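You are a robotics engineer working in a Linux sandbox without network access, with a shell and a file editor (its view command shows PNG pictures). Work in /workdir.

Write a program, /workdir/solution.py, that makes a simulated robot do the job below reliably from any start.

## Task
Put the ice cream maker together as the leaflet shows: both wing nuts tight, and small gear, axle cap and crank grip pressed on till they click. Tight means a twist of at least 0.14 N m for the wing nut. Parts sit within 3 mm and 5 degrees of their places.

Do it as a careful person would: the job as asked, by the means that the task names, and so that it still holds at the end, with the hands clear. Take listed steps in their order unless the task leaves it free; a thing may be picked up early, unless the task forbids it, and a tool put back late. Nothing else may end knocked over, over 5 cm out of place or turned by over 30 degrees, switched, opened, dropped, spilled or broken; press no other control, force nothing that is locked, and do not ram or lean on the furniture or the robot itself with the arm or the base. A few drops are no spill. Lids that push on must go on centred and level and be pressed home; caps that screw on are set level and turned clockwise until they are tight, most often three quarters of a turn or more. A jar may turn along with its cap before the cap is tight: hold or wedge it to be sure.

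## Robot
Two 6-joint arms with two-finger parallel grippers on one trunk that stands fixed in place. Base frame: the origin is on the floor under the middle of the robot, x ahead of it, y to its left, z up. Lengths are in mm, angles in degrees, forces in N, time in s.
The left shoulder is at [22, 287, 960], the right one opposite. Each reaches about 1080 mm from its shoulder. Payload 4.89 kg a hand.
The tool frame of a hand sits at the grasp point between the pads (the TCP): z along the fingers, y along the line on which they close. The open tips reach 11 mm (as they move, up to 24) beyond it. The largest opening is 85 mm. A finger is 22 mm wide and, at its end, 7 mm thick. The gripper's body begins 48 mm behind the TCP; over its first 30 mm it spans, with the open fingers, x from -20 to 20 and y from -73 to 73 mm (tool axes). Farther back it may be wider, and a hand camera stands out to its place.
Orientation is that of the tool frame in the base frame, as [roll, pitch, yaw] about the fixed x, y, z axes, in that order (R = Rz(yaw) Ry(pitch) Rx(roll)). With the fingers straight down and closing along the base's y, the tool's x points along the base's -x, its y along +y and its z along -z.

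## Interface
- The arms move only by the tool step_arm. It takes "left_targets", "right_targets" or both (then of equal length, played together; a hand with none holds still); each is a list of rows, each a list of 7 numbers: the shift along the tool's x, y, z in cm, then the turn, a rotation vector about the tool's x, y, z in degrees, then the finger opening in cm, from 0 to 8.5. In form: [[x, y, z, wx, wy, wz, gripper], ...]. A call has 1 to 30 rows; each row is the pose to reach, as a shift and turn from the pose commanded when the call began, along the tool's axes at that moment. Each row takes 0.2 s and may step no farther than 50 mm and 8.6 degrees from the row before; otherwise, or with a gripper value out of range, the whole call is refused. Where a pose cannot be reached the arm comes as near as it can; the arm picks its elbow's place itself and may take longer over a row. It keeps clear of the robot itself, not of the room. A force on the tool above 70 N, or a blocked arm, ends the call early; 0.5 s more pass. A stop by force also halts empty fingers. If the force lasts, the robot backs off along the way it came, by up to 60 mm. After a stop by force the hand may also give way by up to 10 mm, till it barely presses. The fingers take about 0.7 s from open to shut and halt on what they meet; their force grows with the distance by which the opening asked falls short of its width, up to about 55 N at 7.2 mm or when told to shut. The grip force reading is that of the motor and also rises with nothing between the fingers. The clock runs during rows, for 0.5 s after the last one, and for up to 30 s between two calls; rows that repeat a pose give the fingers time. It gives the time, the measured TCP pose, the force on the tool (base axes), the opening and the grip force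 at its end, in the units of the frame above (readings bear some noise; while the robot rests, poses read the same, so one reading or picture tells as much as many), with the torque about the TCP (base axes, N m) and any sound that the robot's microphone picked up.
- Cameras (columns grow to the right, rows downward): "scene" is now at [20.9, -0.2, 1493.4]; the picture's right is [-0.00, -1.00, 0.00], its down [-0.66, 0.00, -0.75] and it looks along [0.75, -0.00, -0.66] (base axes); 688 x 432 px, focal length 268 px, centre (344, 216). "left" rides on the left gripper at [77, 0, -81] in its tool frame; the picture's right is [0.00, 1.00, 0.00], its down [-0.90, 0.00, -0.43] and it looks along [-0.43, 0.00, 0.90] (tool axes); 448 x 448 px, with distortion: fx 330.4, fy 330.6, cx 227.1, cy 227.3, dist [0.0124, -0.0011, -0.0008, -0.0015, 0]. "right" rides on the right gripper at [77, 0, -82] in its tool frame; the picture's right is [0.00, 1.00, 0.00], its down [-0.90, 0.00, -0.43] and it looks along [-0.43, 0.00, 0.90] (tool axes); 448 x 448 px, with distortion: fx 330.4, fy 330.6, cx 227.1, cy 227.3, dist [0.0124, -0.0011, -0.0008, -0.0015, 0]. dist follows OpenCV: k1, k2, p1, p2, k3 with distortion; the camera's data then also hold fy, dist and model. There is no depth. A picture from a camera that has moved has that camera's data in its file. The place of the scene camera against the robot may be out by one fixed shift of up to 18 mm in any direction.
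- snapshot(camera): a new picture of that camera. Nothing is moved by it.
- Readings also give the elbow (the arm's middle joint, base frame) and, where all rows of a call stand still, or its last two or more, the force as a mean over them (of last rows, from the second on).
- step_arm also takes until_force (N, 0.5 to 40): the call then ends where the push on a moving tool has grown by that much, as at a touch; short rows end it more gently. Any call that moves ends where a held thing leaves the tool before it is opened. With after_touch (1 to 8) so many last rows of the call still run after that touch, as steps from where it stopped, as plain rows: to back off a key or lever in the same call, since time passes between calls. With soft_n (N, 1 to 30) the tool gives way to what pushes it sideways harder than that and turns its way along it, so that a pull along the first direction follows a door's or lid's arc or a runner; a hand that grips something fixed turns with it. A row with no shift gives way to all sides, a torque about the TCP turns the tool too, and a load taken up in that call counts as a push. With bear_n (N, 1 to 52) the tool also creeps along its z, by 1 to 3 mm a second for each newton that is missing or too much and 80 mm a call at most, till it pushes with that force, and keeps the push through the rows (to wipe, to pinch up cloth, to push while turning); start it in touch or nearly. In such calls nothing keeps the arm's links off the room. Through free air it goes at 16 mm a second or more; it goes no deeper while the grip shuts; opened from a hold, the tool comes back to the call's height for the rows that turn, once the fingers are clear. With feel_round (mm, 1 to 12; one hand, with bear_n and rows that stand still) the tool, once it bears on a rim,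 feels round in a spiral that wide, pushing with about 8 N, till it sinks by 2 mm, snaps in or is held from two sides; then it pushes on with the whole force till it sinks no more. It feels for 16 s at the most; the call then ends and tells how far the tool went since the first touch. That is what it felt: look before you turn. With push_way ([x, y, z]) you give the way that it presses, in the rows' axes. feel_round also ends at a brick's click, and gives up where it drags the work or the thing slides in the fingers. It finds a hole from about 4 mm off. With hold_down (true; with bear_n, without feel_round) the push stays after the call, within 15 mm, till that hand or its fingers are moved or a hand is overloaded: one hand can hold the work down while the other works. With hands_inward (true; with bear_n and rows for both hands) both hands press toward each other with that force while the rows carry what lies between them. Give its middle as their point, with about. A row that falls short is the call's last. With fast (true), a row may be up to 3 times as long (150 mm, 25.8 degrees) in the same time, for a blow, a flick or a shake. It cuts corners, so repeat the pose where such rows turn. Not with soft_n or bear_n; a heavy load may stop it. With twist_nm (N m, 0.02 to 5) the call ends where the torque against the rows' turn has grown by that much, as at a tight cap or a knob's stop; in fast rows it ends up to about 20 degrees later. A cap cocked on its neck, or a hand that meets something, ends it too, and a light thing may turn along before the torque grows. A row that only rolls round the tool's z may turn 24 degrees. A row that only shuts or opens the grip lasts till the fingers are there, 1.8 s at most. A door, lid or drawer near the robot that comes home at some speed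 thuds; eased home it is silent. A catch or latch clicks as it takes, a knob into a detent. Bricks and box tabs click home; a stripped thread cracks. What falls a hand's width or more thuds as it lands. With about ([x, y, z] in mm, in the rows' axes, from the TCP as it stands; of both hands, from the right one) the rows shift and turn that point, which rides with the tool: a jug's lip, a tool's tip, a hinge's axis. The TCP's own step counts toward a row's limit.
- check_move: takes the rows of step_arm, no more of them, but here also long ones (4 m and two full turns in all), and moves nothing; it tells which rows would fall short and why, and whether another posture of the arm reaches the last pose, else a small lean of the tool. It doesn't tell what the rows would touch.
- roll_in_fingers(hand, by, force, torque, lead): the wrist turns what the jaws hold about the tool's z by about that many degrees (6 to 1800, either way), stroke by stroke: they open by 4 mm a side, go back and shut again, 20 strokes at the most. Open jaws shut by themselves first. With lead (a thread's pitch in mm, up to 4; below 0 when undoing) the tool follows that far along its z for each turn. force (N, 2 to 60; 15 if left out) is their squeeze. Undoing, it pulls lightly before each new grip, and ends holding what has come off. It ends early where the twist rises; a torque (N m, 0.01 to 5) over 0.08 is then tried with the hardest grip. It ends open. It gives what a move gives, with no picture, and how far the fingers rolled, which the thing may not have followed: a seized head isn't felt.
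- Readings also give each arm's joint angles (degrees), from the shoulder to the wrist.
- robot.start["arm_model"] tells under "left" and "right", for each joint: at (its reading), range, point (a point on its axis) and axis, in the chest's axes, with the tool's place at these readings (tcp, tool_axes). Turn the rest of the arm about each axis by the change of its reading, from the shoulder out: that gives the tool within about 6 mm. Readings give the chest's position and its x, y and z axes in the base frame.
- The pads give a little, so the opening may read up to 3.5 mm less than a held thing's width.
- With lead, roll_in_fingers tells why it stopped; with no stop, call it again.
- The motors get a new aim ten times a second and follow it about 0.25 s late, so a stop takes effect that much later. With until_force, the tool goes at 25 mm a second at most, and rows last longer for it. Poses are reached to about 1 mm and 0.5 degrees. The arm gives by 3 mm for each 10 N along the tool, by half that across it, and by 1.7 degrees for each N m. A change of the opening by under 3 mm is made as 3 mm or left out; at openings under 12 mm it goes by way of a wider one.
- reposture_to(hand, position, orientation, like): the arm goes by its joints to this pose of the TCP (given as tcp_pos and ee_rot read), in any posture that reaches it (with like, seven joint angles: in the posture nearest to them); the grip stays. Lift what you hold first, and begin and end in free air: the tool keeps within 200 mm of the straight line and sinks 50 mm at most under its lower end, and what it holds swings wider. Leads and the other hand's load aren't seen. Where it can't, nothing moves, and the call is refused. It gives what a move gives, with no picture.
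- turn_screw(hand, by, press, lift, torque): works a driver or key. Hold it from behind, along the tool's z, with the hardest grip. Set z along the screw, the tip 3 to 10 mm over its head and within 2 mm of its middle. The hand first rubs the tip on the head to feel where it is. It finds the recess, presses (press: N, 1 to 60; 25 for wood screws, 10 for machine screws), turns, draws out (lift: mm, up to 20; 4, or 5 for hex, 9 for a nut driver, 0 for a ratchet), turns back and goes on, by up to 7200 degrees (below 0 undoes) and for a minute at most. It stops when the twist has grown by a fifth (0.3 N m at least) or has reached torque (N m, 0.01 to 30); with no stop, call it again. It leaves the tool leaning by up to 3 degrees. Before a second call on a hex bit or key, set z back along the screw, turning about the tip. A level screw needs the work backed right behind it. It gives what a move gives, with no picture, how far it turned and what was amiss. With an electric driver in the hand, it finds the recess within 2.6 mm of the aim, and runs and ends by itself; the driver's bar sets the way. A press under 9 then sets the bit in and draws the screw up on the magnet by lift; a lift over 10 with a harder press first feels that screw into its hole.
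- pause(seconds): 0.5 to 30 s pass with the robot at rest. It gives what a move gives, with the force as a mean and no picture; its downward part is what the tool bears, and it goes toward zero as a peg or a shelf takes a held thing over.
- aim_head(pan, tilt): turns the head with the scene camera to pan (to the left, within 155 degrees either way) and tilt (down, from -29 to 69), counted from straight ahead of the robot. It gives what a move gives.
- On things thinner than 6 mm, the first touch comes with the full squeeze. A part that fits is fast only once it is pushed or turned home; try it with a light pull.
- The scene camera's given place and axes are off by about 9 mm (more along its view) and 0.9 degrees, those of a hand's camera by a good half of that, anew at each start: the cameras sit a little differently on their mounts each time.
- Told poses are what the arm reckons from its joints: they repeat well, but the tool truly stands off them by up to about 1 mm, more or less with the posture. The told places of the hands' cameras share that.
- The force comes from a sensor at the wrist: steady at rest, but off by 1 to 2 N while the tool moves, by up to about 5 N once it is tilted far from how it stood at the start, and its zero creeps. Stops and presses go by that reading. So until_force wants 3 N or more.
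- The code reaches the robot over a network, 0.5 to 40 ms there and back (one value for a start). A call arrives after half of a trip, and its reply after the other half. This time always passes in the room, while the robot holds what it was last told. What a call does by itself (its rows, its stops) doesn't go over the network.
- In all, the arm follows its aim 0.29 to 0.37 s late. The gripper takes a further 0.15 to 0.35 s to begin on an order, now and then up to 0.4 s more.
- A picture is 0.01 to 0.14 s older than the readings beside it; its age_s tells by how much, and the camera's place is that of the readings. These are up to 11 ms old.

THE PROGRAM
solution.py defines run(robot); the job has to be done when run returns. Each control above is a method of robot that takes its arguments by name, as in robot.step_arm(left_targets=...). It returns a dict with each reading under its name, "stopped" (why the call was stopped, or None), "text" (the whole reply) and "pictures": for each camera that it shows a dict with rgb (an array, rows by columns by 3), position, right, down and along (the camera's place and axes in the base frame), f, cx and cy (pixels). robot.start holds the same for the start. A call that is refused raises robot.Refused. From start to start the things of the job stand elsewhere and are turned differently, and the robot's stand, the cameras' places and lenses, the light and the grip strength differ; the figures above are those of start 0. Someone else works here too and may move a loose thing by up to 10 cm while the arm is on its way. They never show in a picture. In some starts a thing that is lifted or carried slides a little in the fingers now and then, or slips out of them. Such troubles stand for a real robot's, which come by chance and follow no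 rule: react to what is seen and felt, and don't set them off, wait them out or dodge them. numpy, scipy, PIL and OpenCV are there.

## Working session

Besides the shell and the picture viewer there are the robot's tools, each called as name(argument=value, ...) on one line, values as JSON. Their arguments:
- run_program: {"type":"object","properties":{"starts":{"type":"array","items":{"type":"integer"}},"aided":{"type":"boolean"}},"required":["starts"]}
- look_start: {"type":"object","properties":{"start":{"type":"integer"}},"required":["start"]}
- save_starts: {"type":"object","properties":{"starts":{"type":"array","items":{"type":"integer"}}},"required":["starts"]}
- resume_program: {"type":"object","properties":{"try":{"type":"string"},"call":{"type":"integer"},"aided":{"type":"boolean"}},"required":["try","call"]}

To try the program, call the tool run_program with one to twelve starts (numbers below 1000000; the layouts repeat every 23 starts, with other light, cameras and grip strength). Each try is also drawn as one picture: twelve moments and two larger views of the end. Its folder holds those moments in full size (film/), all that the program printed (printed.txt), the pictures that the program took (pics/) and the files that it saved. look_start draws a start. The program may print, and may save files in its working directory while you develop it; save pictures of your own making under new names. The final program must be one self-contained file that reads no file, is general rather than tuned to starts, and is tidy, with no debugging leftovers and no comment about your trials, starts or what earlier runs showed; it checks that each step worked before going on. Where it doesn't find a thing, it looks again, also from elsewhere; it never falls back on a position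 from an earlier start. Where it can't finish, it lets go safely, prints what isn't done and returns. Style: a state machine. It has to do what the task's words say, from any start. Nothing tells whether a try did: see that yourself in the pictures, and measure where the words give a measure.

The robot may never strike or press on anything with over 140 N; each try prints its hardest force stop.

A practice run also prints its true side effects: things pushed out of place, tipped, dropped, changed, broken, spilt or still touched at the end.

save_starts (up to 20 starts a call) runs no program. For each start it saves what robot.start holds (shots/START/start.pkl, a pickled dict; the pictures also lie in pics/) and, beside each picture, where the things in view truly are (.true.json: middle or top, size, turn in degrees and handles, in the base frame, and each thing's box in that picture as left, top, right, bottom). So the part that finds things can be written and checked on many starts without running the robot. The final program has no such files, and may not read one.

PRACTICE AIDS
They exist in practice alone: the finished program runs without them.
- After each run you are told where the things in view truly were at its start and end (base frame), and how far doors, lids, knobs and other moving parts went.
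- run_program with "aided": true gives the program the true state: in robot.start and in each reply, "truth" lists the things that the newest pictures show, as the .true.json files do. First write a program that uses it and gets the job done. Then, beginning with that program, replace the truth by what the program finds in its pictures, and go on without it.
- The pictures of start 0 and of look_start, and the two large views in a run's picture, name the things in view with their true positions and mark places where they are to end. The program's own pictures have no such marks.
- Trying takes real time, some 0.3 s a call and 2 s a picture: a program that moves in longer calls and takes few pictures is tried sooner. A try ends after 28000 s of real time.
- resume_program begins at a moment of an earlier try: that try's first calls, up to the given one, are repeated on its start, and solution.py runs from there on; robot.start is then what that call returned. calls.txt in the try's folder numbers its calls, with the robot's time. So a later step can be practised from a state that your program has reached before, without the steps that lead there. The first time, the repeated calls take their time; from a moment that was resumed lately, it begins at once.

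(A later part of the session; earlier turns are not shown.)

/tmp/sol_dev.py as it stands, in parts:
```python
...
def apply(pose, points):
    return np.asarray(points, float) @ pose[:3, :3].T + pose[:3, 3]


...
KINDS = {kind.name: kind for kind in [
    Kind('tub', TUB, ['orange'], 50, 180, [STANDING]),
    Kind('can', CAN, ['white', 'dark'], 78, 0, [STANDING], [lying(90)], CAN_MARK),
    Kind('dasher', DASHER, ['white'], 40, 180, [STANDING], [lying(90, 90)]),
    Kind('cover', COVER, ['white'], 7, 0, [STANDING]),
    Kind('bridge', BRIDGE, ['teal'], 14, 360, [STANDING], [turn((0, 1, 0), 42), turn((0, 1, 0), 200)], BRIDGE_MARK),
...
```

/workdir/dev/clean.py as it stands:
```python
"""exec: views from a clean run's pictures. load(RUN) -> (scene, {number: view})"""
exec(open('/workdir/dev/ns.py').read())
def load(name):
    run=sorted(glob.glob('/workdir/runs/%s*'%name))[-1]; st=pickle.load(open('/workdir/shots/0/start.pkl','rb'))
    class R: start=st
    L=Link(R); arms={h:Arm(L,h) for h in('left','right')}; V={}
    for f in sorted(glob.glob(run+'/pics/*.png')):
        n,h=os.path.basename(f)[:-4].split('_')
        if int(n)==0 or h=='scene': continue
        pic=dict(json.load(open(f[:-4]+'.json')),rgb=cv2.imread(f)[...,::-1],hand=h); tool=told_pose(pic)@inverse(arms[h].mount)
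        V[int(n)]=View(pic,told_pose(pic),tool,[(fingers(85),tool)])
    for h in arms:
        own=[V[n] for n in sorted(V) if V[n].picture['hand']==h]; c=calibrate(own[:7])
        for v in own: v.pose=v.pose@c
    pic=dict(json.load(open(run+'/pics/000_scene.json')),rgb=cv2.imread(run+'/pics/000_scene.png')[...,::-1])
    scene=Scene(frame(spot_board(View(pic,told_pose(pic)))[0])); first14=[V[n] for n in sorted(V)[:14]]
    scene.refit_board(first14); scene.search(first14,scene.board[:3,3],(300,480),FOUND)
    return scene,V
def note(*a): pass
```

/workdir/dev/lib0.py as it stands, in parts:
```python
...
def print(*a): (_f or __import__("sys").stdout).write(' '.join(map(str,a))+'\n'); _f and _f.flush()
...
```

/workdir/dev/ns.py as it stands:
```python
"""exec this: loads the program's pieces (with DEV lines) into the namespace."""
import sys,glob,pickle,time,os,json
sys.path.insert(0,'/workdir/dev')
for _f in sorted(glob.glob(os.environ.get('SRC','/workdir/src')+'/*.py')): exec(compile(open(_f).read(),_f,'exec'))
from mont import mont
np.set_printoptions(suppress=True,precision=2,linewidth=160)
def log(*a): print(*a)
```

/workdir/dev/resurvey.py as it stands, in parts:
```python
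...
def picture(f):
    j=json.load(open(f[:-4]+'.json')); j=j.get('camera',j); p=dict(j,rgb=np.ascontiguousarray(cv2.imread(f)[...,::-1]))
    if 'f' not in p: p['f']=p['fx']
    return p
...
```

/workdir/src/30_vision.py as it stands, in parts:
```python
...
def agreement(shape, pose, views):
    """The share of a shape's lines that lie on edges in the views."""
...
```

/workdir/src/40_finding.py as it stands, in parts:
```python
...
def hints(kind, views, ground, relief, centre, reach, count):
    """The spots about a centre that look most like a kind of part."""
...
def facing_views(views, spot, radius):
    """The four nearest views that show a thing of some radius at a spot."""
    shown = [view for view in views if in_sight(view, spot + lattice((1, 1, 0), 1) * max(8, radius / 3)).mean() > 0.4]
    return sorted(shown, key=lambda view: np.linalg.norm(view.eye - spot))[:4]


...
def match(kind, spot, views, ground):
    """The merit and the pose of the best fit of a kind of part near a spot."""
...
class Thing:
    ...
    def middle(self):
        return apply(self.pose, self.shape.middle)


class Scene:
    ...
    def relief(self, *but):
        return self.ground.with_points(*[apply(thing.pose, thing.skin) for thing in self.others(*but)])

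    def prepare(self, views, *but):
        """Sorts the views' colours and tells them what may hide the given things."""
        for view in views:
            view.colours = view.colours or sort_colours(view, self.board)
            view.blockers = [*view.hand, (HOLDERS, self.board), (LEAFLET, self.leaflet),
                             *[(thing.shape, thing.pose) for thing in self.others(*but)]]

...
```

View /tmp/e.png

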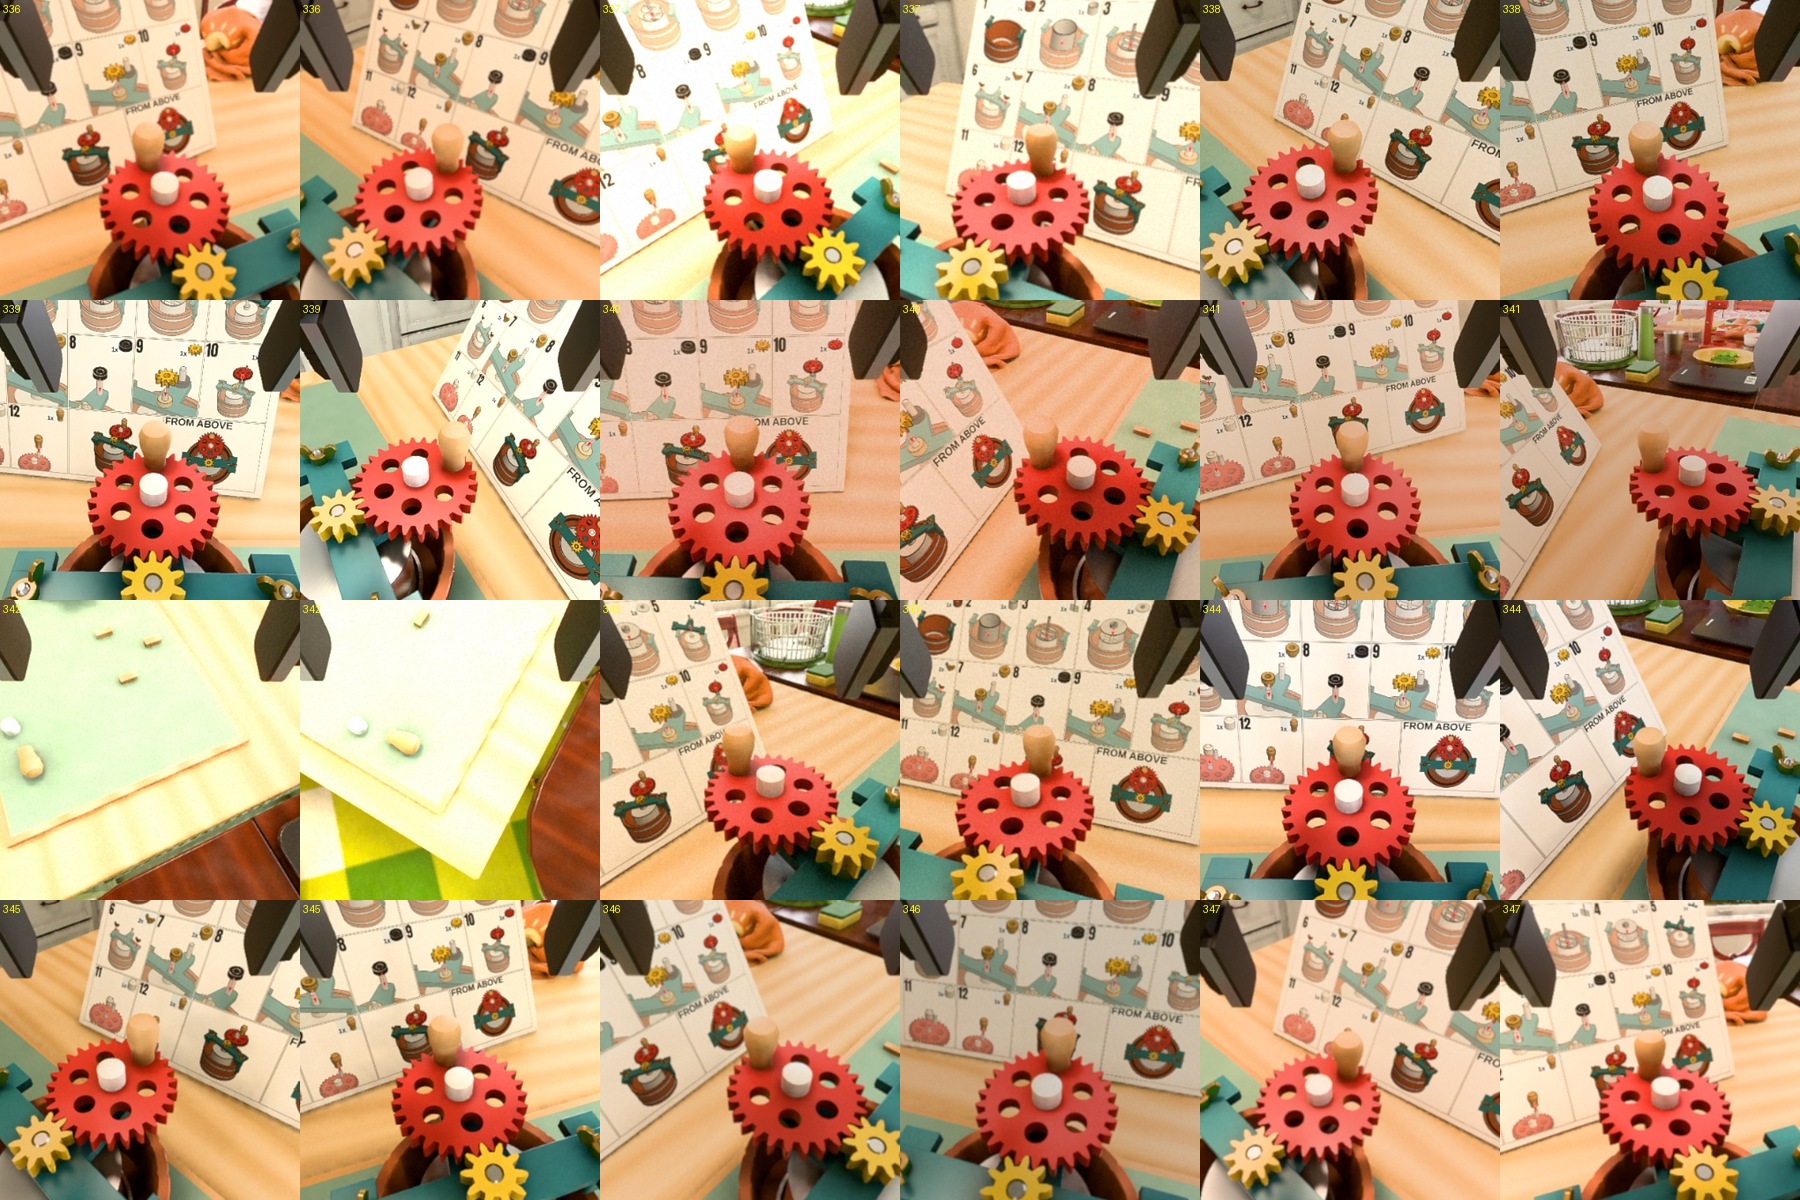

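```bash
cd /workdir && sed -n '/    def matches/,/    def built/p' src/40_finding.py; sed -n '/^def hints/,/^def headings/p' src/40_finding.py; sed -n '/^def merit/,/^def stuck_poses/p' src/40_finding.py
```

```text
    def matches(self, thing, views, centre, reach):
        """The merits and poses of the fits that show both the edges and the colours of a kind of part."""
        kind, taken = thing.kind, self.relief().with_points(apply(self.leaflet, LEAFLET.skin(40000)))
        for ground in self.grounds(thing):
            spots = hints(kind, views, ground, taken, centre, reach, 5 if kind.shape.radius < 30 else 2)
            if kind.name == 'dasher':
                spots.append(apply(self.board, DASHER_STAND) + UP * kind.level)
            for spot in spots:
                if facing := facing_views(views, spot, kind.shape.radius):
                    score, pose = match(kind, spot, facing, ground)
                    edges = agreement(kind.shape, pose, facing)
                    if thing.fallen: log('  offer', kind.name, score, edges, spot.round(), show(pose)); note('offer', facing, [(kind.shape, pose)])  #DEV
                    suspect = any(np.linalg.norm(lead - apply(pose, kind.shape.middle)) < 25 for lead in self.doubts)
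                    if SEEN * thing.fallen < edges < score - 0.06:
                        yield score - suspect * (SURE - FOUND), pose, kind.name

    def search(self, views, centre, reach, least):
        """Looks for the missing things, large ones first; the best fits over a least merit have the first choice."""
        for large in (True, False, False):
            self.prepare(views)
            missing = [thing for thing in self.missing() if (thing.shape.radius > 30) == large]
            samples = {thing.kind.name: thing for thing in sorted(missing, key=lambda thing: thing.fallen)}
            offers = [offer for thing in samples.values() for offer in self.matches(thing, views, centre, reach)]
            for score, pose, name in sorted(offers, key=first, reverse=True):
                middle, hollow = apply(pose, KINDS[name].shape.middle), ('tub', 'can') * samples[name].fallen
                taken = any(np.linalg.norm(t.middle - middle) < 16 for t in self.others() if t.kind.name not in hollow)
                takers = [thing for thing in missing if thing.kind.name == name and thing.pose is None]
                if takers and not taken and score > least:
                    takers[0].pose = pose
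                    log('found', name, round(score, 2), describe(takers[0]))  #DEV

    def built(self, name):
def hints(kind, views, ground, relief, centre, reach, count):
    """The spots about a centre that look most like a kind of part."""
    x, y = np.meshgrid(*(middle + np.arange(-r, r, CELL) for middle, r in zip(centre, reach)), indexing='ij')
    grid = np.stack([x, y, 0 * x], -1)
    grid[..., 2] = cv2.blur(ground.under(grid), (5, 5)) + kind.level
    colour, corners, seen = np.zeros((3, *x.shape), np.float32)
    for view in views:
        pixels, coarse = view.project(grid)[0], grid[::4, ::4]
        sight = in_sight(view, coarse.reshape(-1, 3)).reshape(coarse.shape[:2]).repeat(4, 0).repeat(4, 1)
        sight = sight[:len(x), :len(x[0])] * view.inside(pixels)
        xx, xy, yy = np.moveaxis(cv2.GaussianBlur(view.lines, (0, 0), 6), -1, 0)
        corners += sight * look_up(np.minimum(xx + yy - np.hypot(xx - yy, 2 * xy), 0.2), pixels)
        colour += sight * look_up(likeness(view, kind), pixels)
        seen += sight
    free = (cv2.dilate(relief.under(grid) - ground.under(grid), np.ones((5, 5))) < 1) & (x > ground.corner[0] + 4)
    colour, corners, size = colour / (seen + 0.3), corners / (seen + 0.3), kind.shape.radius / CELL
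    inner, outer = (cv2.GaussianBlur(colour, (0, 0), share * size) for share in (0.45, 1.2))
    score = (inner - 0.7 * outer) * cv2.GaussianBlur(corners * free, (0, 0), 0.45 * size) * free
    spots, least = [], 0.15 * score.max()
    while len(spots) < count and score.max() > least:
        spots.append(grid[np.unravel_index(np.argmax(score), score.shape)])
        score[np.linalg.norm(grid - spots[-1], axis=-1) < 1.1 * kind.shape.radius] = 0
    return spots


def headings(kind, rest, step):
def merit(kind, pose, views):
    marked = agreement(kind.mark, pose, views) if kind.mark else 0
    return agreement(kind.shape, pose, views) + 0.4 * (cover(kind, pose, views, np.zeros((1, 3)))[0] + marked)


def even_level(shape, pose, ground):
    """The height of the ground under a part if that is even enough for it to lie flat, else None."""
    skin = apply(pose, shape.skin(300))
    middle = skin.mean(axis=0)
    level = ground.under(middle + 1.1 * (skin - middle)).max()
    foot = skin[skin[:, 2] < skin[:, 2].min() + 3]
    support = middle + 0.4 * (foot - middle) if np.linalg.norm(foot.mean(axis=0)[:2] - middle[:2]) < 3 else skin
    return level if ground.under(support).min() > level - 1 else None


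def topples(shape, pose, ground):
    """Whether a part lacks the support to stay in a pose."""
    points = apply(pose, np.vstack([shape.skin(300), shape.vertices]))
    feet = points[points[:, 2] < ground.grown(4).under(points) + 4] - points[:300].mean(axis=0)
    return (feet[:, :2] @ circle(1, 72).T).min(axis=0, initial=99).max() > 8


def settle_on(kind, pose, views, ground):
    """Fits a loose part's pose to the edges, and gives its merit; on even ground it keeps to its rest."""
    shape = kind.shape
    level, reaches = even_level(shape, pose, ground), (8, 6, 4, 3, 2, 2) if shape.radius > 60 else (5, 4, 3, 2, 2)
    if level is None:
        pose = fit(shape, pose, views, (6, 6, 4, *[500 / shape.radius] * 3), reaches[:2] + reaches)
    else:
        turns = (0.2, 0.2, 10) if abs(pose[2, 2]) > 0.99 else (10, 1, 10)
        pose = shifted(pose, UP * (level - apply(pose, shape.vertices)[:, 2].min()))
        pose = fit(shape, pose, views, (6, 6, 0.2, *turns), reaches, axes=turn(UP, heading(pose[:3, 2])))
    return merit(kind, pose, views) - 0.2 * topples(shape, pose, ground), pose


def match(kind, spot, views, ground):
    """The merit and the pose of the best fit of a kind of part near a spot."""
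    shape = kind.shape
    around = lattice((shape.radius, shape.radius, 0), CELL) * 0.8
    heights = ground.under(spot + around)
    low = max(heights.min(), spot[2] - kind.level - 14)
    rise = np.clip(heights.max() - low, 0, 17)
    slope = np.linalg.lstsq(around, np.clip(heights - low, 0, rise), rcond=None)[0]
    leans = [np.eye(3)] + [swing(UP, UP - 1.3 * slope)] * bool(np.linalg.norm(slope) > 0.05)
    reach = np.clip(0.4 * shape.radius, 6, 30)
    lifts = {*np.linspace(0, rise, int(rise / 3) + 1), min(heights.max() - low, 45)}
    shifts = np.vstack([lattice((reach, reach, 0), max(reach / 9, 1.2)) + UP * lift for lift in lifts])
    guesses = []
    for rest, lean in itertools.product(kind.rests, leans):
        tries = []
        for rotation in headings(kind, rest, np.clip(240 / shape.radius, 4, 15)):
            pose = resting(shape, lean @ rotation, spot, low)
            scores = slide(shape, pose, views, shifts) + 0.5 * cover(kind, pose, views, shifts)
            tries.append((scores.max(), shifted(pose, shifts[np.argmax(scores)])))
        guesses += [pose for _, pose in sorted(tries, key=first, reverse=True)[:2 + 4 // len(kind.rests)]]
    best = max((settle_on(kind, pose, views, ground) for pose in guesses), key=first)
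    if kind.period == 360:
        twins = [best[1] @ frame(rotation=turn(UP, angle)) for angle in (64, 116, 180, 244, 296)]
        best = max([best, *(settle_on(kind, pose, views, ground) for pose in twins)], key=first)
    if best[0] < 0.45 or even_level(shape, best[1], ground) is not None:
        return best
    for size in (220, 150):
        jolts = [turned(best[1], turn((*axis, spin), size / shape.radius), apply(best[1], shape.middle))
                 for axis, spin in zip(circle(1, 8), (0.4, -0.4) * 4)]
        best = max([best, *(settle_on(kind, pose, views, ground) for pose in jolts)], key=first)
    return best


def mouth_signs(pose, views):
    """Over 0 if a lying can points as a pose says: its mouth looks dark and uneven, its bottom smooth."""
    disc, signs = np.vstack([circle(radius, 12) for radius in (8, 18, 28)]), 0
    for view, way in itertools.product(views, (1, -1)):
        points = apply(pose, np.c_[disc, np.full(len(disc), CAN.middle[2] * (1 + way))])
        facing, seen = way * pose[:3, 2] @ unit(view.eye - points.mean(axis=0)), in_sight(view, points)
        if facing > 0.1 and seen.mean() > 0.4:
            pixels = view.project(points[seen])[0][None]
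            unevenness = np.log(view.sample(pixels).mean(axis=-1).clip(0) + 8).std()
            signs += way * facing * (look_up(view.colours['dark'], pixels).mean() / 255 + unevenness - 0.55)
    return signs


def stuck_poses(name, seat):
```

```bash
cd /workdir && cat > dev/t_342.py <<'EOF'
exec(open('/workdir/dev/clean.py').read())
def log(*a): pass
scene,V=load('064_start342'); kind=KINDS['cap']; spot=np.array([680,-335,770.]); ns=sorted(V)
cap=[t for t in scene.things if t.kind.name=='cap'][0]
print('first survey put the cap at',None if cap.pose is None else cap.middle.round())
cap.pose=None
for name,some in [('first survey',ns[:14]),('last survey',ns[-14:])]:
    vs=[V[n] for n in some]; scene.prepare(vs); f=facing_views(vs,spot,kind.shape.radius)
    score,pose=match(kind,spot,f,scene.ground)
    H=hints(kind,vs,scene.ground,scene.relief(),scene.board[:3,3],(300,480),5)
    print(name,'| fit at true place: merit %.2f edges %.2f'%(score,agreement(kind.shape,pose,f)),apply(pose,kind.shape.middle).round(),'| nearest hint %.0f mm'%min([np.linalg.norm((h-spot)[:2]) for h in H],default=-1),
          '| saturated share',[round(float((v.picture['rgb'].max(-1)>250).mean()),2) for v in f])
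EOF
timeout 280 python3 dev/t_342.py 2>&1 | tail -5; grep -v "step_arm$\|snapshot$" runs/064_start340/calls.txt | head; ls runs/064_start340/film
```

```text
first survey put the cap at [ 680. -334.  767.]
first survey | fit at true place: merit 0.61 edges 0.41 [ 680. -334.  767.] | nearest hint 1 mm | saturated share [0.43, 0.53, 0.48, 0.57]
last survey | fit at true place: merit 0.53 edges 0.42 [ 681. -334.  767.] | nearest hint 403 mm | saturated share [0.78, 0.53, 0.52, 0.35]
00_0s.png
01_41s.png
02_93s.png
03_138s.png
04_204s.png
05_278s.png
06_419s.png
07_521s.png
08_717s.png
09_985s.png
10_1097s.png
11_1242s.png
```

```bash
cd /workdir && python3 - <<'EOF'
import glob,os
ps=sorted(glob.glob('runs/064_start340/pics/*.png'),key=lambda p:int(os.path.basename(p).split('_')[0]))
print(len(ps),[os.path.basename(p)[:-4] for p in ps[-18:]])
EOF
grep -n "70\|force on the tool\|stopped" src/55_arms.py | head -20
```

```text
132 ['511_right', '514_left', '524_right', '526_right', '529_right', '532_left', '534_left', '538_left', '541_right', '552_right', '554_right', '557_right', '560_left', '568_left', '575_left', '577_left', '589_left', '591_left']
33:        return self.readings['stopped']
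111:                & (abs(swivel - 90) < 68) & (abs(roll) < 170))
121:        """Runs through poses, a row each, and tells why it was stopped, if it was."""
127:            stopped = self.rows([[*step[:3, 3], *rotvec(step[:3, :3])] for step in steps], **options)
128:            if stopped or gap(self.aim, poses[count - 1])[0] > 20:
129:                return stopped or 'out of reach'
136:        stopped = self.link.step(**{f'{self.name}_targets': targets.tolist()}, **options)
137:        reached = not stopped and 'out of reach' not in self.link.readings['text']
139:        return stopped
183:        """Moves by as much as the arm gives when the force on the tool changes by so much."""
```

```bash
cd /workdir && cmp solution.py dev/keep/final_064.py && python3 dev/lint.py && grep -nE "#DEV|open\(|pickle|truth|\blog\(" solution.py; grep -nE "^(import|from) " solution.py; python3 -c "import solution; print(callable(solution.run))"; cat runs/064_start3*/printed.txt | grep -v "has borne" | sed 's/Setback ([a-z ]*)/Setback/' | sort | uniq -c | sort -rn
```

```text
597:    red, green, blue = np.moveaxis(np.log(colours / (view.rgb.mean((0, 1)) + 10)), -1, 0)
606:    logs = np.log(view.smooth + 8)
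768:            unevenness = np.log(view.sample(pixels).mean(axis=-1).clip(0) + 8).std()
8:import itertools
9:from collections import Counter, namedtuple
10:from operator import itemgetter
12:import cv2
13:import numpy as np
14:from scipy.spatial.transform import Rotation
True
     11 The ice cream maker is put together.
      7 Setback: something is missing
      6 Setback: the part has slipped out of the hand
      3 Setback: the part is not where it was
      2 Setback: no grasp suits the part
      1 Setback: the part did not click
      1 Not done: axle cap, crank grip.
```

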